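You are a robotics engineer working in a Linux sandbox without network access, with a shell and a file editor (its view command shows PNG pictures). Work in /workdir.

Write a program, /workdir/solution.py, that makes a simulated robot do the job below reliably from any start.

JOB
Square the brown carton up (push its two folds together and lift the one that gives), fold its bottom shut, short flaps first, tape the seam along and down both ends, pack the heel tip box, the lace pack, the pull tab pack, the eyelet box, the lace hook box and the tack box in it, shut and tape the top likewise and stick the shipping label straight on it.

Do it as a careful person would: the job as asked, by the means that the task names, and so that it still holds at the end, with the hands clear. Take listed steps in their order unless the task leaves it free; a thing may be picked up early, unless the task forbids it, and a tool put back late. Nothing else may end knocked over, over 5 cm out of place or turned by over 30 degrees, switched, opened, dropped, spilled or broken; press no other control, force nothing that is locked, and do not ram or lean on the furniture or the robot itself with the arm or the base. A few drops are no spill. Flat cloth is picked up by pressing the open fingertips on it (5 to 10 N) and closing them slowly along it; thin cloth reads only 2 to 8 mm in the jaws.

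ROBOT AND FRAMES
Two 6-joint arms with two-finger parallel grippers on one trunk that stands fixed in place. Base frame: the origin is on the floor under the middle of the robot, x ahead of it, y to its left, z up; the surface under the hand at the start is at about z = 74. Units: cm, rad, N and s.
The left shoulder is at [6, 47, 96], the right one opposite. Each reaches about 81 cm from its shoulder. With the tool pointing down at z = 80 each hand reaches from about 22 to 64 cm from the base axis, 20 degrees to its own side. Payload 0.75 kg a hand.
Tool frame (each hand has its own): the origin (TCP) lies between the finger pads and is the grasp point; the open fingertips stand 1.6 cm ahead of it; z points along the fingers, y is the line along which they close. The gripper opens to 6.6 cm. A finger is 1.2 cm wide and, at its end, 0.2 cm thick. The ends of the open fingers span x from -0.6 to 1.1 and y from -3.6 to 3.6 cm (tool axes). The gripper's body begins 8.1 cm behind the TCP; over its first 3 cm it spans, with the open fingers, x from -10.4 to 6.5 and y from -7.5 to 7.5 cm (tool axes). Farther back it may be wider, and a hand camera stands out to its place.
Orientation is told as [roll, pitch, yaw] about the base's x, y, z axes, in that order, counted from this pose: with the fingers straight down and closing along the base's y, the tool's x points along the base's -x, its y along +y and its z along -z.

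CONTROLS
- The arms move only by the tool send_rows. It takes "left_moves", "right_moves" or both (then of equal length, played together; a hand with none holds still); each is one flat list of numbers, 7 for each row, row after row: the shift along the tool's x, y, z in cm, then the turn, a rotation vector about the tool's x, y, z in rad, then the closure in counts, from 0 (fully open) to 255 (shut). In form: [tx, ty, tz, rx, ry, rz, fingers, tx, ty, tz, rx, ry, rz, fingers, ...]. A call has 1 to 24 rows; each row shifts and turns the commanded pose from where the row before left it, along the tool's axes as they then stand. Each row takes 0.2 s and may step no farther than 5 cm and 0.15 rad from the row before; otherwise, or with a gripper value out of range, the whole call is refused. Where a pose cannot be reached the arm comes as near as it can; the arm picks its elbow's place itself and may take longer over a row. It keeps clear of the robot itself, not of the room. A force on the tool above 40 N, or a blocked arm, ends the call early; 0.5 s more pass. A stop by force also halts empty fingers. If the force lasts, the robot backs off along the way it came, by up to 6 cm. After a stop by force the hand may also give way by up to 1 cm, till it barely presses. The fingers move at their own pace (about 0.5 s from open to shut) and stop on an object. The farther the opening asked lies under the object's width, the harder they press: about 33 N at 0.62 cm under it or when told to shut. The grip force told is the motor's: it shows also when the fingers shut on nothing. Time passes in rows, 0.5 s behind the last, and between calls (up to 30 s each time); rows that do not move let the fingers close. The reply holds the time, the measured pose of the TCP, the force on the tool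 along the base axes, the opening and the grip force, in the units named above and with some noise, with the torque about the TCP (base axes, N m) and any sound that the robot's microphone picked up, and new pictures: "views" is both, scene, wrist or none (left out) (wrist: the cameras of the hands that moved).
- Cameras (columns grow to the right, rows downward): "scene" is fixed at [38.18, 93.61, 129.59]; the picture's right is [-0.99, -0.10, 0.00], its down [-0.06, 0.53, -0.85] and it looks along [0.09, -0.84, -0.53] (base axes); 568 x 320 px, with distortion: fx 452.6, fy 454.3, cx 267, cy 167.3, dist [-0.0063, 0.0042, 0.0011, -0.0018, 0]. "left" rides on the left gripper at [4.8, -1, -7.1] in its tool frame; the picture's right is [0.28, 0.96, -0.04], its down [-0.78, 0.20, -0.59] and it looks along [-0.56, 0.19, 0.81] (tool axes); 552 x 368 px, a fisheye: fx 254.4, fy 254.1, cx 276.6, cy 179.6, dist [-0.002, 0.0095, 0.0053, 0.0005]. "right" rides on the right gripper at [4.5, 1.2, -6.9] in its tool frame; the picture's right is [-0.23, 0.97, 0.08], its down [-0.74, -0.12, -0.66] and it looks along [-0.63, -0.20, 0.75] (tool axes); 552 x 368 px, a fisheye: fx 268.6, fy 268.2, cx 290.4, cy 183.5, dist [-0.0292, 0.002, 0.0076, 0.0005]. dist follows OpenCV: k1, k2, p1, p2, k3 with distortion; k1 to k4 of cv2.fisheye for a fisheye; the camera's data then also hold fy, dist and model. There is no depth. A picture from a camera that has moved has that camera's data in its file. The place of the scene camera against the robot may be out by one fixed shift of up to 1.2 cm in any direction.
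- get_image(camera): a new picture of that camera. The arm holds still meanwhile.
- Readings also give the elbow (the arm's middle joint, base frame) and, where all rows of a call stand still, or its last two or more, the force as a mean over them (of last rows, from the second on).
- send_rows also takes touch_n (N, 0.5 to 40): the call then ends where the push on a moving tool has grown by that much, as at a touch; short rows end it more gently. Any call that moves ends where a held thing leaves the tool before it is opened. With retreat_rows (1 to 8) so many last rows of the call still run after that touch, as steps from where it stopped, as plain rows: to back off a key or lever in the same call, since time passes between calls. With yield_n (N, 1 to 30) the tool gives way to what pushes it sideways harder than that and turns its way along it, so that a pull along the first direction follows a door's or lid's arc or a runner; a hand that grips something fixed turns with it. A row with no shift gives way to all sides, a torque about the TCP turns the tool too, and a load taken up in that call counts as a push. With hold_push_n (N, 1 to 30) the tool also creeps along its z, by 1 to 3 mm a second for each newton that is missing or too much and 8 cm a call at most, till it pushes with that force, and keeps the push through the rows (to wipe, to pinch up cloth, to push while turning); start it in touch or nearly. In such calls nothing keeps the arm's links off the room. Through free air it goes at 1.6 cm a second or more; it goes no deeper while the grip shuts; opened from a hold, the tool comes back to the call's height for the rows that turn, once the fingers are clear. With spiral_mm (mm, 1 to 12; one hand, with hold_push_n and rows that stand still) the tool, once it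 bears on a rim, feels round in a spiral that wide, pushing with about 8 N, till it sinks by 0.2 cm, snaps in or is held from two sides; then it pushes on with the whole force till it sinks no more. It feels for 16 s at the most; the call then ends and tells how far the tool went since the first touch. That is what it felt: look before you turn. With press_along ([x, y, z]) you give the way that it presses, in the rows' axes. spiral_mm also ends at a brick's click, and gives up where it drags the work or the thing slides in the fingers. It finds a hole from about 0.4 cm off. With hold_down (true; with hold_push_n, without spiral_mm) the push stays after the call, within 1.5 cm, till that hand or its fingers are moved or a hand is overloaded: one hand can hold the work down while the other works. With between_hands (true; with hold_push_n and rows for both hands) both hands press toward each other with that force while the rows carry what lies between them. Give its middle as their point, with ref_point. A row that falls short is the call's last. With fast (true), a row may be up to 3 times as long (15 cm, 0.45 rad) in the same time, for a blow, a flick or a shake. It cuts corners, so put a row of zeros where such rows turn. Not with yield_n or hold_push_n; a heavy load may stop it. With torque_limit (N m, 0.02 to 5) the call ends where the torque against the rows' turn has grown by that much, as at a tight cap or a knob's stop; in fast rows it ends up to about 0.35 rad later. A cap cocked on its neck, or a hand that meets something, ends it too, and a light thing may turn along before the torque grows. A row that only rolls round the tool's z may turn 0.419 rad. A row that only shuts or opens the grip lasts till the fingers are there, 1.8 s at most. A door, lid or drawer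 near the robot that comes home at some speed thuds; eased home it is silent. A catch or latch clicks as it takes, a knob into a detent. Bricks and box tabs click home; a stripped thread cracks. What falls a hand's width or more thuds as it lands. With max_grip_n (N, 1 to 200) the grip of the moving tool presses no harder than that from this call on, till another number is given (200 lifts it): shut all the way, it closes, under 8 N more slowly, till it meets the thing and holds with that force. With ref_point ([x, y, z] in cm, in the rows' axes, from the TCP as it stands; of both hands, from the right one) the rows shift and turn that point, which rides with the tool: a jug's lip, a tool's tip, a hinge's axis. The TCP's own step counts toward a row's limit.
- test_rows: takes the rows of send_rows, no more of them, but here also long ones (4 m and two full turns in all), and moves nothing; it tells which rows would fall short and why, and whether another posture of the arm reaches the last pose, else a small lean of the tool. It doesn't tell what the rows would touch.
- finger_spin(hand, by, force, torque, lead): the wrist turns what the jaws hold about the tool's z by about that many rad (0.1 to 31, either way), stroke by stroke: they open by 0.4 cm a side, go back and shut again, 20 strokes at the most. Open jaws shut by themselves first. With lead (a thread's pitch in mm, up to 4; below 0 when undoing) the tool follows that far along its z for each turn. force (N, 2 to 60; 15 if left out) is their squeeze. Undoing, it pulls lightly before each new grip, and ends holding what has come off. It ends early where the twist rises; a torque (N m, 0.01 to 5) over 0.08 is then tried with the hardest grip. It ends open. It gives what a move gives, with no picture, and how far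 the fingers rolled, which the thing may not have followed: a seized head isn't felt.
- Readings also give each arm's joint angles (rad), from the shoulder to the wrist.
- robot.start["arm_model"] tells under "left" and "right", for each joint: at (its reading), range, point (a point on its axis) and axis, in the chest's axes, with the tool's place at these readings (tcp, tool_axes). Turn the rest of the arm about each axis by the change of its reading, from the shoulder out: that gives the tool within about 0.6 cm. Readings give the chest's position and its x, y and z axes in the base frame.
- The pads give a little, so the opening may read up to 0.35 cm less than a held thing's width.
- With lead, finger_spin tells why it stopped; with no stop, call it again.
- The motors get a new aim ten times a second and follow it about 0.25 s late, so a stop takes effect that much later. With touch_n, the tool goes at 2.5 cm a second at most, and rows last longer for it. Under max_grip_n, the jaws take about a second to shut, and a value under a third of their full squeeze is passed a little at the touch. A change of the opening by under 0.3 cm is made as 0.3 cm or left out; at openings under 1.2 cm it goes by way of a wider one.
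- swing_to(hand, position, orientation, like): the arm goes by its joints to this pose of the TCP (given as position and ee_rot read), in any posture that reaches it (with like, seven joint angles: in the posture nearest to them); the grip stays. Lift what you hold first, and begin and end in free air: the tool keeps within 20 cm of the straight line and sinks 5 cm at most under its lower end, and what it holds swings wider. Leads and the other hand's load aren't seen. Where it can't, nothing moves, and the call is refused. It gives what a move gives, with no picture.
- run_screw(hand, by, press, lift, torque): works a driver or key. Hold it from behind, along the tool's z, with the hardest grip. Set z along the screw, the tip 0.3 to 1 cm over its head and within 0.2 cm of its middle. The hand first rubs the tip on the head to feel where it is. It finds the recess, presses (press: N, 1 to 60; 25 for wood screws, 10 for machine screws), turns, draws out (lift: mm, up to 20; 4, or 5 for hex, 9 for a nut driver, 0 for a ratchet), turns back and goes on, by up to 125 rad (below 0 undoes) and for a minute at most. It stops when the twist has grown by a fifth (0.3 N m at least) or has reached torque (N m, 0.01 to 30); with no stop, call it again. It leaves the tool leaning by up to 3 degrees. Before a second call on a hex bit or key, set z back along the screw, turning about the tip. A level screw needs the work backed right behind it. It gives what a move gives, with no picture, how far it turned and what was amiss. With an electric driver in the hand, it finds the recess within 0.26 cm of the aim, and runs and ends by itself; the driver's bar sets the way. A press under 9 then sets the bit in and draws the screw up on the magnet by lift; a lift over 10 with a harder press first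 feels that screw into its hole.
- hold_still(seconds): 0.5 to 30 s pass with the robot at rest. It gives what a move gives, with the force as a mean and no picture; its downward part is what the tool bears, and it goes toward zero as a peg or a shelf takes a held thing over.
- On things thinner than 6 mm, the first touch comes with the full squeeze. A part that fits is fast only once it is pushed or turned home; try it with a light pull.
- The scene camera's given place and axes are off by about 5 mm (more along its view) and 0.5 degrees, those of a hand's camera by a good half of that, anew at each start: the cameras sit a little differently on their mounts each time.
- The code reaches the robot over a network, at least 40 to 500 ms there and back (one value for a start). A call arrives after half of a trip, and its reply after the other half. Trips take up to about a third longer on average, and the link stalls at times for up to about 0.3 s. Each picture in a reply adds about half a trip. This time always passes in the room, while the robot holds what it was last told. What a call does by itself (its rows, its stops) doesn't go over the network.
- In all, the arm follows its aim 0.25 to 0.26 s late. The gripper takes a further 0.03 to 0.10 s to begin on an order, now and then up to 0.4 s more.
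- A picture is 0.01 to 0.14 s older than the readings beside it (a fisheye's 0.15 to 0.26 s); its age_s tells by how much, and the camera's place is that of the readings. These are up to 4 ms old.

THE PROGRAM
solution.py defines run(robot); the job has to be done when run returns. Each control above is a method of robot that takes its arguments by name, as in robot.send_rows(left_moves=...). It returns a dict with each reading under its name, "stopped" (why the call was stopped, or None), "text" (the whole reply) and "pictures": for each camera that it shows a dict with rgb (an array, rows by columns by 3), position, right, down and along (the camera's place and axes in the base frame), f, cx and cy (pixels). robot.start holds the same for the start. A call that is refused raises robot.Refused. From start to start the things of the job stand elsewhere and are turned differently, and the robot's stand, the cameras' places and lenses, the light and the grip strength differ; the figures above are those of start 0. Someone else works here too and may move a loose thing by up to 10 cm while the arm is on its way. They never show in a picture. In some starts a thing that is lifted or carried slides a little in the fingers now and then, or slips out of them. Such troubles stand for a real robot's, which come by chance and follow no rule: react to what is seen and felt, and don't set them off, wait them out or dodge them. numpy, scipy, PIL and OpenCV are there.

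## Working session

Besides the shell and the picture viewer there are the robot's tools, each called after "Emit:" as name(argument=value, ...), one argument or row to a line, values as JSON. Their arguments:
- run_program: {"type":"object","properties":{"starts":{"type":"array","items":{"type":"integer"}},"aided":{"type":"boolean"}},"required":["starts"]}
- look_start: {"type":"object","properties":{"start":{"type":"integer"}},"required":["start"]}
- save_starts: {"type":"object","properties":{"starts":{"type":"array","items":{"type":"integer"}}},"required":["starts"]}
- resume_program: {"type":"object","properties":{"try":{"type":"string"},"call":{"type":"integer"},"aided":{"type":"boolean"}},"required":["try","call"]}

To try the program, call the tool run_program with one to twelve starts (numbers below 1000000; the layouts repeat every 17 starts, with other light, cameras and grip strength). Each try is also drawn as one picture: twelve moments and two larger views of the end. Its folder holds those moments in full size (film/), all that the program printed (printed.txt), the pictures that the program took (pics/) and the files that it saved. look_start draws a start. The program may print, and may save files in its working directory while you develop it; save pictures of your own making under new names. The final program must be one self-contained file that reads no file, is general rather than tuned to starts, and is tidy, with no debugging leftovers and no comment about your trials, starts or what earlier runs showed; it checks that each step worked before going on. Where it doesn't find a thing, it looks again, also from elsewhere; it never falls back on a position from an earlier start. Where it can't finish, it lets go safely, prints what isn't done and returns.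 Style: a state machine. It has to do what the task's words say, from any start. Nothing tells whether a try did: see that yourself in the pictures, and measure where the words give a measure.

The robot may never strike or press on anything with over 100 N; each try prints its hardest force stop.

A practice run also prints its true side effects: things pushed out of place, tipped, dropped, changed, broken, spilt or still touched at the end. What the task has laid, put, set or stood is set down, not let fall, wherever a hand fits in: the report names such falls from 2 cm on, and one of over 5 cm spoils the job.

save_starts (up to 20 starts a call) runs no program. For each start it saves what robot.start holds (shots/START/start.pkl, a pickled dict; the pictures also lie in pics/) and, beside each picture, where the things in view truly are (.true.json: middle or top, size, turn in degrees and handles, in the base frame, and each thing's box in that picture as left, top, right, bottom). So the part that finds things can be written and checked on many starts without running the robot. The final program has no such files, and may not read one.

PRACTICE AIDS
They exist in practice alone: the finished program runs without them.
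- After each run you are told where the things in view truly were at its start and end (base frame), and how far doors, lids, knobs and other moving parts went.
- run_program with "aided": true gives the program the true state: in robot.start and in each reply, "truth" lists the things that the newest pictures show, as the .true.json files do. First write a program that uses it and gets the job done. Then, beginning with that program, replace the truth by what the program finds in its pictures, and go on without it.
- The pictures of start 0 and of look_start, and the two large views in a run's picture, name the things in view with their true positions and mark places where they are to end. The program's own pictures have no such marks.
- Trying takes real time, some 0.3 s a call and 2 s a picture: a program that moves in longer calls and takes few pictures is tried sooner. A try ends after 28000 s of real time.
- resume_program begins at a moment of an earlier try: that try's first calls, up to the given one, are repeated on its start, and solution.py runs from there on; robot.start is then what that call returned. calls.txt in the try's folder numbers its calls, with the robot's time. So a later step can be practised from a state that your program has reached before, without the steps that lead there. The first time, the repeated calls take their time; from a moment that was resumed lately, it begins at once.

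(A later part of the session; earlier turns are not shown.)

Emit:
run_program(
  starts=[102,103,104,105,106,107,108,109],
  aided=true,
)

```text
start 102: the program ran to its end; ended at 1158 s after 511 calls; force stops 0; side effects: none; picture: runs/077_start102/film.png
truly, at the start (base frame, cm): brown carton middle [41.6, 9.6, 74.2], turned -88.0 degrees; heel tip box middle [66.9, 41.7, 76.5], turned 143.0 degrees; brown carton inside top [37.1, 9.5, 82.9], turned -88.0 degrees; lace pack middle [59.4, 33.4, 75.9], turned 64.0 degrees; pull tab pack middle [72.6, 34.2, 75.8], turned 44.0 degrees; eyelet box middle [52.0, 36.4, 76.2], turned 74.0 degrees; lace hook box middle [63.9, 26.4, 76.2], turned 145.0 degrees; tack box middle [59.4, 44.3, 76.1], turned 78.0 degrees; shipping label middle [62.0, -42.8, 81.6], turned -89.0 degrees; brown carton back bottom flap middle [32.7, -7.7, 75.2], turned to 0.0 degrees (shut 90.0, open 0.0); brown carton back wall middle [42.1, -7.4, 75.2], turned to 178.0 degrees (shut 90.0, open 0.0); brown carton front bottom flap middle [32.2, 9.3, 74.2], turned to 0.0 degrees (shut 90.0, open 0.0); brown carton left bottom flap middle [32.5, 12.8, 74.9], turned to 0.0 degrees (shut 90.0, open 0.0); brown carton left wall middle [41.5, 13.1, 74.9], turned to 2.0 degrees (shut 90.0, open 0.0); brown carton back top flap middle [51.5, -7.1, 75.2], turned to 0.0 degrees (shut 90.0, open 0.0); brown carton front top flap middle [51.0, 9.9, 74.2], turned to 0.0 degrees (shut 90.0, open 0.0)
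truly, at the end (base frame, cm): brown carton middle [46.0, 9.6, 79.3], turned -84.0 degrees; heel tip box middle [42.1, 1.0, 76.6], turned 97.0 degrees; pull tab pack middle [78.0, 27.2, 75.2], turned 43.0 degrees; eyelet box middle [52.0, 36.4, 76.2], turned 74.0 degrees; lace hook box middle [63.9, 26.4, 76.2], turned 145.0 degrees; tack box middle [59.4, 44.3, 76.1], turned 78.0 degrees; shipping label middle [62.0, -42.8, 81.6], turned -89.0 degrees; brown carton left top flap middle [36.0, 20.6, 88.3], turned to 0.0 degrees (shut 90.0, open 0.0); red tape gun middle [41.1, -34.5, 76.9], turned -10.0 degrees; brown carton left wall middle [36.0, 20.6, 79.3], turned to 89.2 degrees (shut 90.0, open 0.0); brown carton front top flap middle [46.1, 9.6, 88.7], turned to -1.3 degrees (shut 90.0, open 0.0); brown carton back top flap middle [28.9, 7.4, 88.7], turned to 0.6 degrees (shut 90.0, open 0.0); label feeder middle [64.6, -42.8, 77.8], turned -89.0 degrees; spares board middle [62.6, 35.7, 74.3], turned -132.0 degrees; brown carton right top flap middle [38.8, -3.6, 88.3], turned to -0.0 degrees (shut 90.0, open 0.0); brown carton back wall middle [28.8, 7.4, 79.3], turned to 90.8 degrees (shut 90.0, open 0.0)
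truly, parts that move: brown carton back bottom flap turns from 90 (shut) to 0 (open) degrees: 0 at the start, 0 to 90.3 on the way, 90 at the end; brown carton back wall turns from 90 (shut) to 0 (open) degrees: 178 at the start, 45 to 178 on the way, 90.8 at the end; brown carton front bottom flap turns from 90 (shut) to 0 (open) degrees: 0 at the start, -0.7 to 90.3 on the way, 90 at the end; brown carton left bottom flap turns from 90 (shut) to 0 (open) degrees: 0 at the start, 0 to 149.3 on the way, 89.7 at the end; brown carton left wall turns from 90 (shut) to 0 (open) degrees: 2 at the start, 2 to 135 on the way, 89.2 at the end; brown carton back top flap turns from 90 (shut) to 0 (open) degrees: 0 at the start, -1.8 to 0.9 on the way, 0.6 at the end; brown carton front top flap turns from 90 (shut) to 0 (open) degrees: 0 at the start, -1.3 to 2.1 on the way, -1.3 at the end; brown carton left top flap turns from 90 (shut) to 0 (open) degrees: 0 at the start, 0 to 0 on the way, 0 at the end

start 103: the program ran to its end; ended at 1284 s after 523 calls; force stops 3, the hardest at 40 N; side effects: none; picture: runs/077_start103/film.png
truly, at the start (base frame, cm): brown carton middle [43.6, 16.3, 74.9], turned -77.0 degrees; heel tip box middle [27.8, 41.4, 77.2], turned 5.0 degrees; brown carton inside top [39.3, 15.4, 83.6], turned -77.0 degrees; lace pack middle [24.3, 47.4, 76.5], turned 6.0 degrees; pull tab pack middle [37.9, 46.7, 76.4], turned 49.0 degrees; eyelet box middle [41.0, 39.3, 76.9], turned 146.0 degrees; lace hook box middle [33.0, 53.5, 76.9], turned -70.0 degrees; tack box middle [32.1, 34.1, 76.8], turned 155.0 degrees; shipping label middle [73.0, -24.3, 82.3], turned -78.0 degrees; brown carton back bottom flap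 middle [38.2, -2.3, 75.9], turned to 0.0 degrees (shut 90.0, open 0.0); brown carton front bottom flap middle [34.5, 14.3, 74.9], turned to 0.0 degrees (shut 90.0, open 0.0); brown carton left bottom flap middle [34.1, 17.8, 75.6], turned to 0.0 degrees (shut 90.0, open 0.0); brown carton right bottom flap middle [39.3, -5.6, 75.2], turned to -0.0 degrees (shut 90.0, open 0.0); spares board middle [32.5, 44.2, 75.0], turned 30.0 degrees; brown carton back wall middle [47.3, -0.2, 75.9], turned to 178.0 degrees (shut 90.0, open 0.0); brown carton left wall middle [42.8, 19.8, 75.6], turned to 2.0 degrees (shut 90.0, open 0.0)
truly, at the end (base frame, cm): brown carton middle [46.6, 4.4, 80.0], turned -58.0 degrees; shipping label middle [36.2, -2.4, 85.3], turned 33.0 degrees; spares board middle [32.5, 44.0, 75.0], turned 31.0 degrees; red tape gun middle [48.5, -22.4, 77.7], turned 41.0 degrees; brown carton left wall middle [32.7, 10.1, 80.0], turned to 89.4 degrees (shut 90.0, open 0.0); brown carton right wall middle [45.7, -10.6, 80.0], turned to 89.4 degrees (shut 90.0, open 0.0); brown carton right top flap middle [43.4, -6.9, 84.7], turned to 90.0 degrees (shut 90.0, open 0.0); brown carton left top flap middle [35.1, 6.4, 84.7], turned to 90.0 degrees (shut 90.0, open 0.0); brown carton back top flap middle [35.6, -2.6, 85.1], turned to 90.2 degrees (shut 90.0, open 0.0); brown carton back wall middle [31.9, -4.9, 80.0], turned to 90.6 degrees (shut 90.0, open 0.0)
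truly, parts that move: brown carton back bottom flap turns from 90 (shut) to 0 (open) degrees: 0 at the start, 0 to 90.3 on the way, 90 at the end; brown carton front bottom flap turns from 90 (shut) to 0 (open) degrees: 0 at the start, 0 to 90.3 on the way, 90 at the end; brown carton left bottom flap turns from 90 (shut) to 0 (open) degrees: 0 at the start, -0.2 to 142.3 on the way, 89.7 at the end; brown carton right bottom flap turns from 90 (shut) to 0 (open) degrees: -0 at the start, -0.1 to 140.9 on the way, 89.7 at the end; brown carton back wall turns from 90 (shut) to 0 (open) degrees: 178 at the start, 45 to 178 on the way, 90.6 at the end; brown carton left wall turns from 90 (shut) to 0 (open) degrees: 2 at the start, 2 to 135 on the way, 89.4 at the end; brown carton left top flap turns from 90 (shut) to 0 (open) degrees: 0 at the start, 0 to 122.8 on the way, 90 at the end; brown carton front top flap turns from 90 (shut) to 0 (open) degrees: 0 at the start, -0.3 to 90.3 on the way, 90.2 at the end

start 104: the program ran to its end; ended at 481 s after 222 calls; force stops 15, the hardest at 54 N; side effects: none; picture: runs/077_start104/film.png
truly, at the start (base frame, cm): brown carton middle [41.2, 12.5, 74.2], turned -68.0 degrees; heel tip box middle [36.2, 32.2, 76.4], turned -55.0 degrees; brown carton inside top [37.1, 10.8, 82.9], turned -68.0 degrees; lace pack middle [32.8, 41.7, 75.8], turned -18.0 degrees; pull tab pack middle [27.6, 29.2, 75.7], turned 12.0 degrees; eyelet box middle [26.4, 37.2, 76.1], turned 135.0 degrees; lace hook box middle [42.3, 42.5, 76.1], turned 169.0 degrees; tack box middle [44.7, 34.8, 76.0], turned 39.0 degrees; shipping label middle [71.9, -32.7, 81.6], turned -95.0 degrees; spares board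 middle [34.7, 36.5, 74.3], turned 104.0 degrees; brown carton front bottom flap middle [32.5, 9.0, 74.2], turned to 0.0 degrees (shut 90.0, open 0.0); brown carton back bottom flap middle [38.9, -6.8, 75.2], turned to 0.0 degrees (shut 90.0, open 0.0); brown carton left bottom flap middle [31.5, 12.4, 74.9], turned to 0.0 degrees (shut 90.0, open 0.0); brown carton left top flap middle [48.2, 19.1, 74.9], turned to 0.0 degrees (shut 90.0, open 0.0); brown carton right bottom flap middle [40.6, -9.9, 74.5], turned to -0.0 degrees (shut 90.0, open 0.0); brown carton left wall middle [39.9, 15.7, 74.9], turned to 2.0 degrees (shut 90.0, open 0.0)
truly, at the end (base frame, cm): brown carton middle [33.7, -12.0, 74.2], turned -98.0 degrees; lace pack middle [32.8, 41.7, 75.8], turned -18.0 degrees; lace hook box middle [42.3, 42.5, 76.1], turned 169.0 degrees; shipping label middle [71.9, -32.7, 81.6], turned -95.0 degrees; brown carton right top flap middle [40.9, -24.8, 82.9], turned to 0.0 degrees (shut 90.0, open 0.0); brown carton right wall middle [32.0, -23.5, 82.9], turned to 93.5 degrees (shut 90.0, open 0.0); spares board middle [34.7, 36.5, 74.3], turned 104.0 degrees; red tape gun middle [46.6, -34.0, 76.9], turned -9.0 degrees; brown carton right bottom flap middle [23.1, -22.2, 82.9], turned to -0.1 degrees (shut 90.0, open 0.0); brown carton back top flap middle [43.1, -12.3, 91.4], turned to 1.6 degrees (shut 90.0, open 0.0); brown carton back wall middle [33.9, -10.9, 91.6], turned to 86.5 degrees (shut 90.0, open 0.0); brown carton back bottom flap middle [24.6, -9.6, 91.5], turned to 0.8 degrees (shut 90.0, open 0.0); brown carton front top flap middle [43.0, -13.3, 74.3], turned to 0.9 degrees (shut 90.0, open 0.0); brown carton front bottom flap middle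 [24.4, -10.6, 74.3], turned to 0.8 degrees (shut 90.0, open 0.0)
truly, parts that move: brown carton front bottom flap turns from 90 (shut) to 0 (open) degrees: 0 at the start, 0 to 0.8 on the way, 0.8 at the end; brown carton back bottom flap turns from 90 (shut) to 0 (open) degrees: 0 at the start, 0 to 0.8 on the way, 0.8 at the end; brown carton left bottom flap turns from 90 (shut) to 0 (open) degrees: 0 at the start, 0 to 0 on the way, 0 at the end; brown carton left top flap turns from 90 (shut) to 0 (open) degrees: 0 at the start, 0 to 0.1 on the way, 0.1 at the end; brown carton right bottom flap turns from 90 (shut) to 0 (open) degrees: -0 at the start, -0.1 to -0 on the way, -0.1 at the end; brown carton left wall turns from 90 (shut) to 0 (open) degrees: 2 at the start, 2 to 135 on the way, 93.5 at the end; brown carton front top flap turns from 90 (shut) to 0 (open) degrees: 0 at the start, 0 to 0.9 on the way, 0.9 at the end; brown carton back wall turns from 90 (shut) to 0 (open) degrees: 178 at the start, 45 to 178 on the way, 86.5 at the end

start 105: the program ran to its end; ended at 424 s after 194 calls; force stops 15, the hardest at 51 N; side effects: none; picture: runs/077_start105/film.png
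truly, at the start (base frame, cm): brown carton middle [44.0, 9.2, 74.8], turned -90.0 degrees; heel tip box middle [63.6, 41.4, 76.9], turned 78.0 degrees; brown carton inside top [39.5, 9.2, 83.5], turned -90.0 degrees; lace pack middle [52.8, 44.0, 76.5], turned -23.0 degrees; pull tab pack middle [61.2, 32.9, 76.3], turned -13.0 degrees; eyelet box middle [49.2, 34.3, 76.7], turned -102.0 degrees; lace hook box middle [52.1, 51.6, 76.7], turned -94.0 degrees; tack box middle [62.6, 50.8, 76.6], turned 62.0 degrees; shipping label middle [72.4, -27.5, 82.1], turned -101.0 degrees; brown carton back bottom flap middle [34.5, -7.8, 75.8], turned to 0.0 degrees (shut 90.0, open 0.0); brown carton back wall middle [43.9, -7.8, 75.8], turned to 178.0 degrees (shut 90.0, open 0.0); brown carton front bottom flap middle [34.6, 9.2, 74.8], turned to 0.0 degrees (shut 90.0, open 0.0); brown carton left bottom flap middle [35.0, 12.7, 75.5], turned to 0.0 degrees (shut 90.0, open 0.0); brown carton back top flap middle [53.3, -7.9, 75.8], turned to 0.0 degrees (shut 90.0, open 0.0); brown carton left wall middle [44.0, 12.7, 75.5], turned to 2.0 degrees (shut 90.0, open 0.0); brown carton front top flap middle [53.4, 9.1, 74.8], turned to 0.0 degrees (shut 90.0, open 0.0)
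truly, at the end (base frame, cm): brown carton middle [33.7, -7.4, 74.8], turned -100.0 degrees; heel tip box middle [63.6, 41.4, 76.9], turned 78.0 degrees; brown carton inside top [29.3, -6.6, 83.5], turned -100.0 degrees; lace pack middle [52.8, 44.0, 76.5], turned -23.0 degrees; pull tab pack middle [61.2, 32.9, 76.3], turned -13.0 degrees; eyelet box middle [49.2, 34.3, 76.7], turned -102.0 degrees; lace hook box middle [52.1, 51.6, 76.7], turned -94.0 degrees; tack box middle [62.6, 50.8, 76.6], turned 62.0 degrees; shipping label middle [72.4, -27.5, 82.1], turned -101.0 degrees; brown carton right top flap middle [40.6, -20.3, 83.5], turned to 0.0 degrees (shut 90.0, open 0.0); brown carton right wall middle [31.7, -18.8, 83.5], turned to 94.0 degrees (shut 90.0, open 0.0); red tape gun middle [49.2, -26.8, 77.5], turned -11.0 degrees; brown carton right bottom flap middle [22.9, -17.3, 83.5], turned to 0.0 degrees (shut 90.0, open 0.0); spares board middle [57.7, 42.3, 74.9], turned 174.0 degrees; brown carton back top flap middle [43.1, -7.8, 92.1], turned to 0.9 degrees (shut 90.0, open 0.0); brown carton back wall middle [33.9, -6.2, 92.1], turned to 86.0 degrees (shut 90.0, open 0.0)
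truly, parts that move: brown carton back bottom flap turns from 90 (shut) to 0 (open) degrees: 0 at the start, 0 to 0.8 on the way, 0.8 at the end; brown carton back wall turns from 90 (shut) to 0 (open) degrees: 178 at the start, 45 to 178 on the way, 86 at the end; brown carton front bottom flap turns from 90 (shut) to 0 (open) degrees: 0 at the start, 0 to 0.1 on the way, 0.1 at the end; brown carton left bottom flap turns from 90 (shut) to 0 (open) degrees: 0 at the start, 0 to 0 on the way, 0 at the end; brown carton back top flap turns from 90 (shut) to 0 (open) degrees: 0 at the start, 0 to 0.9 on the way, 0.9 at the end; brown carton left wall turns from 90 (shut) to 0 (open) degrees: 2 at the start, 2 to 135 on the way, 94 at the end; brown carton front top flap turns from 90 (shut) to 0 (open) degrees: 0 at the start, 0 to 0.1 on the way, 0.1 at the end; brown carton right bottom flap turns from 90 (shut) to 0 (open) degrees: -0 at the start, -0 to -0 on the way, 0 at the end

start 106: the program ran to its end; ended at 438 s after 177 calls; force stops 7, the hardest at 45 N; side effects: order carton front bottom is still touched; picture: runs/077_start106/film.png
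truly, at the start (base frame, cm): brown carton middle [50.0, 11.5, 74.9], turned -107.0 degrees; heel tip box middle [67.0, 30.0, 77.1], turned 53.0 degrees; brown carton inside top [45.8, 12.8, 83.6], turned -107.0 degrees; lace pack middle [65.6, 40.6, 76.6], turned -86.0 degrees; pull tab pack middle [58.7, 31.2, 76.4], turned 83.0 degrees; eyelet box middle [57.4, 41.4, 76.9], turned -148.0 degrees; lace hook box middle [72.4, 41.0, 76.9], turned 9.0 degrees; tack box middle [75.5, 29.5, 76.8], turned 78.0 degrees; shipping label middle [66.8, -41.3, 82.2], turned -96.0 degrees; brown carton back bottom flap middle [36.0, -1.9, 75.9], turned to 0.0 degrees (shut 90.0, open 0.0); brown carton right bottom flap middle [35.3, -5.4, 75.2], turned to -0.0 degrees (shut 90.0, open 0.0); brown carton back wall middle [44.9, -4.8, 75.9], turned to 178.0 degrees (shut 90.0, open 0.0); brown carton front bottom flap middle [41.1, 14.3, 74.9], turned to 0.0 degrees (shut 90.0, open 0.0); brown carton back top flap middle [53.9, -7.6, 75.9], turned to 0.0 degrees (shut 90.0, open 0.0); brown carton left bottom flap middle [42.5, 17.5, 75.6], turned to 0.0 degrees (shut 90.0, open 0.0); brown carton left wall middle [51.1, 14.8, 75.6], turned to 2.0 degrees (shut 90.0, open 0.0)
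truly, at the end (base frame, cm): brown carton middle [30.6, 0.8, 79.6], turned -115.0 degrees; heel tip box middle [67.0, 30.0, 77.1], turned 53.0 degrees; brown carton inside top [29.8, 1.2, 89.3], turned -115.0 degrees; lace pack middle [65.6, 40.6, 76.6], turned -86.0 degrees; pull tab pack middle [58.7, 31.2, 76.4], turned 83.0 degrees; eyelet box middle [57.4, 41.4, 76.9], turned -148.0 degrees; lace hook box middle [72.4, 41.0, 76.9], turned 9.0 degrees; tack box middle [75.5, 29.5, 76.8], turned 78.0 degrees; shipping label middle [66.8, -41.3, 82.2], turned -96.0 degrees; red tape gun middle [44.9, -34.2, 77.6], turned 19.0 degrees; brown carton left bottom flap middle [31.2, 14.2, 91.1], turned to 0.0 degrees (shut 90.0, open 0.0); brown carton right top flap middle [36.1, -14.9, 84.2], turned to 0.6 degrees (shut 90.0, open 0.0); brown carton right wall middle [28.6, -11.4, 87.7], turned to 91.4 degrees (shut 90.0, open 0.0); brown carton left wall middle [38.7, 10.7, 87.7], turned to 91.4 degrees (shut 90.0, open 0.0); brown carton right bottom flap middle [21.0, -8.0, 91.1], turned to -0.0 degrees (shut 90.0, open 0.0); brown carton back top flap middle [44.6, -5.1, 92.0], turned to 1.4 degrees (shut 90.0, open 0.0)
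truly, parts that move: brown carton back bottom flap turns from 90 (shut) to 0 (open) degrees: 0 at the start, 0 to 0.1 on the way, 0.1 at the end; brown carton right bottom flap turns from 90 (shut) to 0 (open) degrees: -0 at the start, -0 to -0 on the way, -0 at the end; brown carton back wall turns from 90 (shut) to 0 (open) degrees: 178 at the start, 45 to 178 on the way, 88.6 at the end; brown carton front bottom flap turns from 90 (shut) to 0 (open) degrees: 0 at the start, 0 to 1.2 on the way, 1.2 at the end; brown carton back top flap turns from 90 (shut) to 0 (open) degrees: 0 at the start, 0 to 4.3 on the way, 1.4 at the end; brown carton left bottom flap turns from 90 (shut) to 0 (open) degrees: 0 at the start, 0 to 0 on the way, 0 at the end; brown carton left wall turns from 90 (shut) to 0 (open) degrees: 2 at the start, 2 to 135 on the way, 91.4 at the end; brown carton right top flap turns from 90 (shut) to 0 (open) degrees: -0 at the start, -2.2 to 0.7 on the way, 0.6 at the end

start 107: the program ran to its end; ended at 1318 s after 489 calls; force stops 0; side effects: none; picture: runs/077_start107/film.png
truly, at the start (base frame, cm): brown carton middle [42.7, 4.2, 74.4], turned -98.0 degrees; heel tip box middle [54.4, 40.7, 76.5], turned 25.0 degrees; brown carton inside top [38.3, 4.8, 83.1], turned -98.0 degrees; lace pack middle [43.9, 37.4, 76.0], turned -160.0 degrees; pull tab pack middle [56.5, 33.0, 75.9], turned 22.0 degrees; eyelet box middle [52.6, 47.8, 76.2], turned 138.0 degrees; lace hook box middle [44.2, 30.0, 76.2], turned -51.0 degrees; tack box middle [41.1, 43.5, 76.2], turned -111.0 degrees; shipping label middle [76.8, -35.8, 81.7], turned -56.0 degrees; spares board middle [48.4, 38.0, 74.5], turned -160.0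 degrees; brown carton back bottom flap middle [31.0, -11.3, 75.4], turned to 0.0 degrees (shut 90.0, open 0.0); brown carton front bottom flap middle [33.4, 5.5, 74.4], turned to 0.0 degrees (shut 90.0, open 0.0); brown carton left bottom flap middle [34.3, 9.0, 75.1], turned to 0.0 degrees (shut 90.0, open 0.0); brown carton back wall middle [40.3, -12.6, 75.4], turned to 178.0 degrees (shut 90.0, open 0.0); brown carton left wall middle [43.2, 7.7, 75.1], turned to 2.0 degrees (shut 90.0, open 0.0); brown carton back top flap middle [49.6, -14.0, 75.4], turned to 0.0 degrees (shut 90.0, open 0.0)
truly, at the end (base frame, cm): brown carton middle [45.8, 4.1, 79.5], turned -26.0 degrees; shipping label middle [40.1, -6.9, 84.8], turned -115.0 degrees; spares board middle [48.4, 38.0, 74.5], turned -160.0 degrees; red tape gun middle [53.6, -35.5, 77.1], turned 44.0 degrees; brown carton back wall middle [38.4, -11.6, 79.5], turned to 90.9 degrees (shut 90.0, open 0.0); brown carton back top flap middle [40.3, -7.7, 84.5], turned to 90.2 degrees (shut 90.0, open 0.0); brown carton right top flap middle [49.2, -7.3, 84.1], turned to 90.0 degrees (shut 90.0, open 0.0); brown carton right wall middle [53.0, -9.2, 79.5], turned to 89.1 degrees (shut 90.0, open 0.0)
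truly, parts that move: brown carton back bottom flap turns from 90 (shut) to 0 (open) degrees: 0 at the start, 0 to 90.3 on the way, 90 at the end; brown carton front bottom flap turns from 90 (shut) to 0 (open) degrees: 0 at the start, 0 to 90.3 on the way, 90 at the end; brown carton left bottom flap turns from 90 (shut) to 0 (open) degrees: 0 at the start, 0 to 142.3 on the way, 89.8 at the end; brown carton back wall turns from 90 (shut) to 0 (open) degrees: 178 at the start, 45 to 178 on the way, 90.9 at the end; brown carton left wall turns from 90 (shut) to 0 (open) degrees: 2 at the start, 2 to 135 on the way, 89.1 at the end; brown carton back top flap turns from 90 (shut) to 0 (open) degrees: 0 at the start, -1.9 to 90.3 on the way, 90.2 at the end; brown carton right wall turns from 90 (shut) to 0 (open) degrees: 2 at the start, 2 to 135 on the way, 89.1 at the end; brown carton right top flap turns from 90 (shut) to 0 (open) degrees: -0 at the start, -0 to 120.4 on the way, 90 at the end

start 108: the program ran to its end; ended at 2091 s after 876 calls; force stops 49, the hardest at 47 N; side effects: order gun is still touched; picture: runs/077_start108/film.png
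truly, at the start (base frame, cm): brown carton middle [34.5, 18.2, 73.8], turned -72.0 degrees; heel tip box middle [35.0, 46.7, 75.9], turned -81.0 degrees; brown carton inside top [30.3, 16.8, 82.5], turned -72.0 degrees; lace pack middle [43.7, 47.9, 75.6], turned -6.0 degrees; pull tab pack middle [33.4, 55.6, 75.4], turned -150.0 degrees; eyelet box middle [45.6, 57.7, 75.6], turned 49.0 degrees; lace hook box middle [45.4, 40.2, 75.6], turned 60.0 degrees; tack box middle [35.0, 39.5, 75.6], turned -3.0 degrees; shipping label middle [64.0, -24.4, 81.2], turned -61.0 degrees; brown carton back bottom flap middle [30.7, -0.9, 74.8], turned to 0.0 degrees (shut 90.0, open 0.0); brown carton back wall middle [39.7, 2.0, 74.8], turned to 178.0 degrees (shut 90.0, open 0.0); brown carton front bottom flap middle [25.6, 15.3, 73.8], turned to 0.0 degrees (shut 90.0, open 0.0); brown carton left bottom flap middle [24.9, 18.8, 74.5], turned to 0.0 degrees (shut 90.0, open 0.0); brown carton left wall middle [33.4, 21.5, 74.5], turned to 2.0 degrees (shut 90.0, open 0.0); brown carton back top flap middle [48.6, 4.8, 74.8], turned to 0.0 degrees (shut 90.0, open 0.0); brown carton front top flap middle [43.5, 21.0, 73.8], turned to 0.0 degrees (shut 90.0, open 0.0)
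truly, at the end (base frame, cm): brown carton middle [50.4, 23.1, 78.9], turned -3.0 degrees; brown carton inside top [50.0, 14.4, 74.4], turned -3.0 degrees; shipping label middle [64.0, -24.4, 81.2], turned -61.0 degrees; red tape gun middle [33.2, -43.7, 101.3], turned 180.0 degrees; brown carton front top flap middle [50.4, 22.9, 88.3], turned to 2.8 degrees (shut 90.0, open 0.0); spares board middle [39.6, 48.1, 74.0], turned -1.0 degrees; brown carton left top flap middle [41.8, 14.6, 83.7], turned to 88.9 degrees (shut 90.0, open 0.0); brown carton left wall middle [37.5, 15.0, 78.9], turned to 92.1 degrees (shut 90.0, open 0.0); brown carton back top flap middle [49.1, 9.2, 86.6], turned to 52.2 degrees (shut 90.0, open 0.0); brown carton right top flap middle [57.6, 14.3, 83.9], turned to 85.9 degrees (shut 90.0, open 0.0); label feeder middle [66.3, -23.1, 77.4], turned -61.0 degrees
truly, parts that move: brown carton back bottom flap turns from 90 (shut) to 0 (open) degrees: 0 at the start, 0 to 90.3 on the way, 90 at the end; brown carton back wall turns from 90 (shut) to 0 (open) degrees: 178 at the start, 45 to 178 on the way, 87.9 at the end; brown carton front bottom flap turns from 90 (shut) to 0 (open) degrees: 0 at the start, 0 to 90.3 on the way, 90 at the end; brown carton left bottom flap turns from 90 (shut) to 0 (open) degrees: 0 at the start, 0 to 143.1 on the way, 89.7 at the end; brown carton left wall turns from 90 (shut) to 0 (open) degrees: 2 at the start, 2 to 135 on the way, 92.1 at the end; brown carton back top flap turns from 90 (shut) to 0 (open) degrees: 0 at the start, -2.3 to 90.3 on the way, 52.2 at the end; brown carton front top flap turns from 90 (shut) to 0 (open) degrees: 0 at the start, -0.5 to 90.3 on the way, 2.8 at the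 end; brown carton left top flap turns from 90 (shut) to 0 (open) degrees: 0 at the start, 0 to 115 on the way, 88.9 at the end

start 109: the program ran to its end; ended at 1436 s after 520 calls; force stops 0; side effects: none; picture: runs/077_start109/film.png
truly, at the start (base frame, cm): brown carton middle [42.8, -1.3, 73.6], turned -71.0 degrees; heel tip box middle [50.0, 27.8, 75.8], turned 80.0 degrees; brown carton inside top [38.6, -2.8, 82.2], turned -71.0 degrees; lace pack middle [43.2, 35.3, 75.3], turned -54.0 degrees; pull tab pack middle [42.0, 23.4, 75.1], turned 147.0 degrees; eyelet box middle [46.8, 41.9, 75.5], turned 34.0 degrees; lace hook box middle [35.5, 29.6, 75.5], turned -12.0 degrees; tack box middle [56.1, 33.9, 75.4], turned 58.0 degrees; shipping label middle [76.2, -35.3, 80.9], turned -49.0 degrees; brown carton left bottom flap middle [33.2, -0.9, 74.3], turned to 0.0 degrees (shut 90.0, open 0.0); spares board middle [44.9, 32.3, 73.7], turned 138.0 degrees; brown carton front bottom flap middle [33.9, -4.4, 73.6], turned to 0.0 degrees (shut 90.0, open 0.0); brown carton left wall middle [41.7, 2.0, 74.3], turned to 2.0 degrees (shut 90.0, open 0.0); brown carton left top flap middle [50.2, 4.9, 74.3], turned to 0.0 degrees (shut 90.0, open 0.0); brown carton back bottom flap middle [39.5, -20.4, 74.6], turned to 0.0 degrees (shut 90.0, open 0.0); brown carton back wall middle [48.3, -17.4, 74.6], turned to 178.0 degrees (shut 90.0, open 0.0)
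truly, at the end (base frame, cm): brown carton middle [44.9, 4.2, 78.6], turned -27.0 degrees; shipping label middle [39.3, -6.9, 83.9], turned -116.0 degrees; spares board middle [44.9, 32.3, 73.7], turned 138.0 degrees; red tape gun middle [53.2, -38.0, 76.3], turned -7.0 degrees; brown carton back wall middle [37.3, -11.4, 78.6], turned to 90.7 degrees (shut 90.0, open 0.0); brown carton back top flap middle [39.3, -7.6, 83.7], turned to 90.3 degrees (shut 90.0, open 0.0); brown carton right top flap middle [48.1, -7.2, 83.3], turned to 90.0 degrees (shut 90.0, open 0.0); brown carton right wall middle [52.0, -9.1, 78.6], turned to 89.3 degrees (shut 90.0, open 0.0)
truly, parts that move: brown carton left bottom flap turns from 90 (shut) to 0 (open) degrees: 0 at the start, -0.9 to 141 on the way, 89.7 at the end; brown carton front bottom flap turns from 90 (shut) to 0 (open) degrees: 0 at the start, -1.1 to 90.3 on the way, 90 at the end; brown carton left wall turns from 90 (shut) to 0 (open) degrees: 2 at the start, 2 to 135 on the way, 89.3 at the end; brown carton left top flap turns from 90 (shut) to 0 (open) degrees: 0 at the start, 0 to 122.6 on the way, 90 at the end; brown carton back bottom flap turns from 90 (shut) to 0 (open) degrees: 0 at the start, 0 to 90.3 on the way, 90 at the end; brown carton back wall turns from 90 (shut) to 0 (open) degrees: 178 at the start, 45 to 178 on the way, 90.7 at the end; brown carton right bottom flap turns from 90 (shut) to 0 (open) degrees: -0 at the start, -0 to 143.7 on the way, 89.7 at the end; brown carton right wall turns from 90 (shut) to 0 (open) degrees: 2 at the start, 2 to 135 on the way, 89.3 at the end
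```

```bash
cd /workdir && cat > log.sh <<'EOF'
#!/bin/bash
# log.sh RUN [extra pattern]: setbacks and stops of each start
cd /workdir; for d in runs/$1*; do echo "#### $d"; grep -E "^!!|TXT|^END|FAIL|Not done|TRUE  ${2:+|$2}" $d/out.txt | grep -vE "heard: (rip|snap|, )*$" | sed -E 's/the force on the tool passed its limit at //; s/stopped in //; s/ hand\)/)/; s/\[\(.*//; s/ +/ /g' | cut -c1-110 | awk '/TXT/{sub(/ TXT /,""); printf "%s; ",$0; t=1; next} {if(t)print ""; t=0; print}' | cut -c1-330; done
EOF
chmod +x log.sh; ./log.sh 077 "given"
```

```text
#### runs/077_start102
 given 2.0141557180050547
 TRUE (37.8 0.6 87.8) yaw -98.3 up -1.00 corner 90.0 [ 0 86 0 91]
 TRUE (41.2 -8.8 87.8) yaw -31.2 up -1.00 corner 89.6 [90 90 90 91]
!! #180 tape the tape does not hold the flaps 
 TRUE (41.2 -8.8 87.8) yaw -31.2 up -1.00 corner 89.6 [90 90 90 91]
196 row 18 (right): the held thing left the tool; 
!! #197 tape row 18 (right): the held thing left the tool; the commanded pose 
 TRUE (41.2 -8.8 87.8) yaw -31.2 up -1.00 corner 89.6 [90 90 90 91]
 TRUE (41.5 -9.2 87.8) yaw -31.0 up -1.00 corner 89.5 [90 90 90 91]
!! #253 tape the tape does not hold the flaps 
 TRUE (41.5 -9.2 87.8) yaw -31.1 up -1.00 corner 89.5 [90 90 90 91]
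275 row 4 (right): the held thing left the tool; 
!! #276 tape row 4 (right): the held thing left the tool; the commanded pose 
 TRUE (41.5 -9.2 87.8) yaw -31.0 up -1.00 corner 89.5 [90 90 90 91]
 TRUE (41.9 -9.6 87.8) yaw -30.7 up -1.00 corner 89.4 [90 90 90 91]
353 right hand out of reach, approached as far as the arm can: row 2 (row 2: the arm can't take that pose; 
!! #355 turn a pose is out of reach 
 TRUE (37.5 8.7 79.4) yaw -84.0 up 1.00 corner 89.2 [-1 0 1 0]
388 row 1 (left): the held thing left the tool; 
!! #389 pack row 1 (left): the held thing left the tool; the commanded pose i 
 TRUE (37.5 8.7 79.4) yaw -84.0 up 1.00 corner 89.2 [-1 0 1 0]
 TRUE (38.1 8.5 79.4) yaw -83.4 up 1.00 corner 89.2 [-1 0 1 0]
!! #428 pack the hand has missed the pull tab pack 
 TRUE (38.1 8.5 79.4) yaw -83.4 up 1.00 corner 89.2 [-1 0 1 0]
!! #448 pack the hand has missed the pull tab pack 
!! #468 pack the hand has missed the pull tab pack 
!! #489 pack the hand has missed the pull tab pack 
!! #505 pack the hands have no room to work 
Not done: packing the pull tab pack, packing the eyelet box, packing the lace hook box, packing the tack box, 
END #511 t1158 real1501
#### runs/077_start103
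 given 3.071491444075103
!! #79 square_up the fold does not give 
 given 1.4705979470466748
105 row 4 (left): 40 N; 191 row 3 (right): 40 N; 
 TRUE (39.6 0.2 88.7) yaw -26.6 up -1.00 corner 89.2 [90 90 90 90]
 TRUE (35.0 2.3 80.3) yaw -86.4 up 1.00 corner 89.2 [0 1 1 0]
 TRUE (35.0 2.3 80.3) yaw -86.4 up 1.00 corner 89.2 [0 1 1 0]
442 row 3 (right): 40 N; 
 TRUE (43.8 -0.0 80.3) yaw -28.3 up 1.00 corner 89.3 [90 90 90 90]
END #523 t1284 real1818
#### runs/077_start104
22 left hand out of reach, approached as far as the arm can: row 3 (row 3: the arm can't take that pose f; 
!! #23 survey a pose is out of reach 
 given 1.7481490386920042
122 heard: thud; 122 row 19 (right): 40 N; 125 row 3 (right): 40 N; 128 row 3 (right): 40 N; 
!! #130 stand row 3 (right): 40 N (t 
143 row 19 (right): 40 N; 146 row 3 (right): 45 N; 149 row 3 (right): 44 N; 
!! #151 stand row 3 (right): 44 N (t 
164 row 19 (right): 42 N; 167 row 3 (right): 47 N; 170 row 3 (right): 47 N; 
!! #172 stand row 3 (right): 47 N (t 
186 row 18 (right): 42 N; 189 row 4 (right): 43 N; 192 row 3 (right): 51 N; 
!! #194 stand row 3 (right): 51 N (t 
208 row 18 (right): 42 N; 211 row 4 (right): 45 N; 214 row 3 (right): 54 N; 
!! #216 stand row 3 (right): 54 N (t 
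Not done: shutting and taping the bottom, packing the heel tip box, packing the lace pack, packing the pull ta
END #222 t481 real517
#### runs/077_start105
 given 1.7337230450104417
97 row 19 (right): 40 N; 100 row 3 (right): 44 N; 103 row 3 (right): 46 N; 
!! #105 stand row 3 (right): 46 N (t 
118 row 19 (right): 40 N; 121 row 3 (right): 46 N; 124 row 3 (right): 47 N; 
!! #126 stand row 3 (right): 47 N (t 
139 row 19 (right): 40 N; 142 row 3 (right): 40 N; 145 row 3 (right): 42 N; 
!! #147 stand row 3 (right): 42 N (t 
160 row 19 (right): 40 N; 163 row 3 (right): 42 N; 166 row 3 (right): 40 N; 
!! #168 stand row 3 (right): 40 N (t 
181 heard: thud; 181 row 18 (right): 42 N; 184 row 4 (right): 47 N; 187 row 3 (right): 51 N; 
!! #189 stand row 3 (right): 51 N (t 
Not done: shutting and taping the bottom, packing the heel tip box, packing the lace pack, packing the pull ta
END #194 t424 real464
#### runs/077_start106
 given 1.8799673315196834
92 row 19 (right): 41 N; 95 row 3 (right): 44 N; 98 row 3 (right): 45 N; 
!! #100 stand row 3 (right): 45 N (t 
114 row 19 (right): 40 N; 117 row 2 (right): 40 N; 121 row 2 (right): 40 N; 124 row 4 (right): 40 N; 
 TRUE (33.4 -0.5 87.9) yaw -114.7 up -0.38 corner 91.5 [1 0 0 0]
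!! #136 stand the carton is not to be made out 
 TRUE (33.4 -0.5 87.9) yaw -114.7 up -0.38 corner 91.5 [1 0 0 0]
!! #148 stand the carton is not to be made out 
 TRUE (33.4 -0.5 87.9) yaw -114.6 up -0.38 corner 91.4 [1 0 0 0]
!! #160 stand the carton is not to be made out 
 TRUE (33.4 -0.5 87.9) yaw -114.6 up -0.38 corner 91.4 [1 0 0 0]
!! #172 stand the carton is not to be made out 
Not done: shutting and taping the bottom, packing the heel tip box, packing the lace pack, packing the pull ta
END #177 t438 real822
#### runs/077_start107
 given 1.9201275223922547
289 row 3 (left): the held thing left the tool; 
!! #290 pack row 3 (left): the held thing left the tool; the commanded pose i 
 TRUE (41.6 -7.1 79.5) yaw -39.5 up 1.00 corner 89.1 [90 90 90 90]
END #489 t1318 real1795
#### runs/077_start108
48 right hand out of reach, approached as far as the arm can: row 10 (row 10: the arm can't take that pos; 
!! #49 survey a pose is out of reach 
116 row 5 (left): 44 N; 119 row 2 (left): 41 N; 122 row 2 (left): 40 N; 
!! #124 square_up row 2 (left): 40 N (th 
135 row 5 (left): 43 N; 138 row 2 (left): 40 N; 141 row 2 (left): 42 N; 
!! #143 square_up row 2 (left): 42 N (th 
154 row 5 (left): 45 N; 157 row 2 (left): 41 N; 160 row 2 (left): 44 N; 
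!! #162 square_up row 2 (left): 44 N (th 
175 row 5 (left): 44 N; 178 row 2 (left): 40 N; 181 row 2 (left): 40 N; 
!! #183 square_up row 2 (left): 40 N (th 
196 row 5 (left): 41 N; 201 row 2 (left): 40 N; 
 given 1.6360111756650857
220 row 3 (left): 47 N; 223 row 3 (left): 46 N; 
 TRUE (35.8 -3.5 87.4) yaw -24.0 up -1.00 corner 89.2 [90 90 90 90]
348 row 6 (right): 40 N; 351 row 2 (right): 40 N; 
 TRUE (31.5 8.2 82.6) yaw -90.5 up -0.00 corner 89.0 [90 90 90 90]
377 row 11 (left): 42 N; 379 row 4 (left): 41 N; 381 row 4 (left): 42 N; 
!! #382 pack row 4 (left): 42 N (th 
 TRUE (31.9 7.2 82.6) yaw -89.6 up -0.00 corner 90.6 [90 90 90 90]
 TRUE (31.9 7.2 82.6) yaw -89.6 up -0.00 corner 90.6 [90 90 90 90]
 TRUE (32.0 7.2 82.6) yaw -89.6 up -0.00 corner 90.6 [90 90 90 90]
417 row 11 (left): 40 N; 419 row 4 (left): 42 N; 421 row 4 (left): 43 N; 
!! #422 pack row 4 (left): 43 N (th 
 TRUE (33.9 3.5 82.6) yaw -88.1 up -0.00 corner 92.1 [90 90 90 90]
 TRUE (33.9 3.5 82.6) yaw -88.1 up -0.00 corner 92.1 [90 90 90 90]
 TRUE (33.9 3.5 82.6) yaw -88.1 up -0.00 corner 92.1 [90 90 90 90]
454 row 12 (left): 40 N; 456 row 4 (left): 40 N; 458 row 4 (left): 40 N; 
!! #459 pack row 4 (left): 40 N (th 
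 TRUE (35.2 0.7 82.6) yaw -87.3 up 0.00 corner 92.1 [0 0 1 0]
 TRUE (35.2 0.7 82.6) yaw -87.3 up -0.00 corner 92.1 [90 90 90 90]
 TRUE (35.2 0.7 82.6) yaw -87.3 up -0.00 corner 92.1 [90 90 90 90]
491 row 12 (left): 40 N; 493 row 4 (left): 40 N; 495 row 5 (left): 40 N; 
!! #496 pack row 5 (left): 40 N (th 
 TRUE (36.8 -2.9 82.6) yaw -85.1 up 0.00 corner 92.1 [0 0 1 0]
 TRUE (36.8 -2.9 82.6) yaw -85.1 up -0.00 corner 92.1 [90 90 90 90]
 TRUE (36.8 -2.9 82.6) yaw -85.1 up -0.00 corner 92.1 [90 90 90 90]
665 row 19 (right): 40 N; 
!! #674 shut_short_flaps a short flap has not stayed down 
!! #691 shut_short_flaps a short flap has not stayed down 
765 row 3 (right): 40 N; 768 row 3 (right): 40 N; 771 row 3 (right): 40 N; 
!! #773 tape row 3 (right): 40 N (t 
774 row 3 (right): 40 N; 776 row 3 (right): 40 N; 778 row 3 (right): 40 N; 
!! #779 tape row 3 (right): 40 N (t 
812 row 3 (right): 40 N; 815 row 4 (right): 40 N; 818 row 3 (right): 40 N; 
!! #820 tape row 3 (right): 40 N (t 
821 row 3 (right): 40 N; 823 row 3 (right): 40 N; 825 row 3 (right): 40 N; 
!! #826 tape row 3 (right): 40 N (t 
860 row 4 (right): 40 N; 863 row 3 (right): 40 N; 866 row 3 (right): 40 N; 
!! #868 tape row 3 (right): 40 N (t 
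869 row 3 (right): 40 N; 871 row 3 (right): 40 N; 873 row 3 (right): 40 N; 
!! #874 let_go row 3 (right): 40 N (t 
Not done: shutting and taping the top, sticking the label on straight
END #876 t2091 real3215
#### runs/077_start109
 given 1.8028732114497317
 TRUE (40.6 -9.0 87.1) yaw -32.1 up -1.00 corner 89.2 [90 90 90 90]
211 left hand out of reach, approached as far as the arm can: row 17 (row 17: the arm can't take that pos; 
!! #213 turn a pose is out of reach 
!! #219 turn the left arm does not get through 
 TRUE (41.6 -6.9 78.7) yaw -36.7 up 1.00 corner 89.3 [90 90 90 90]
END #520 t1435 real1946
```

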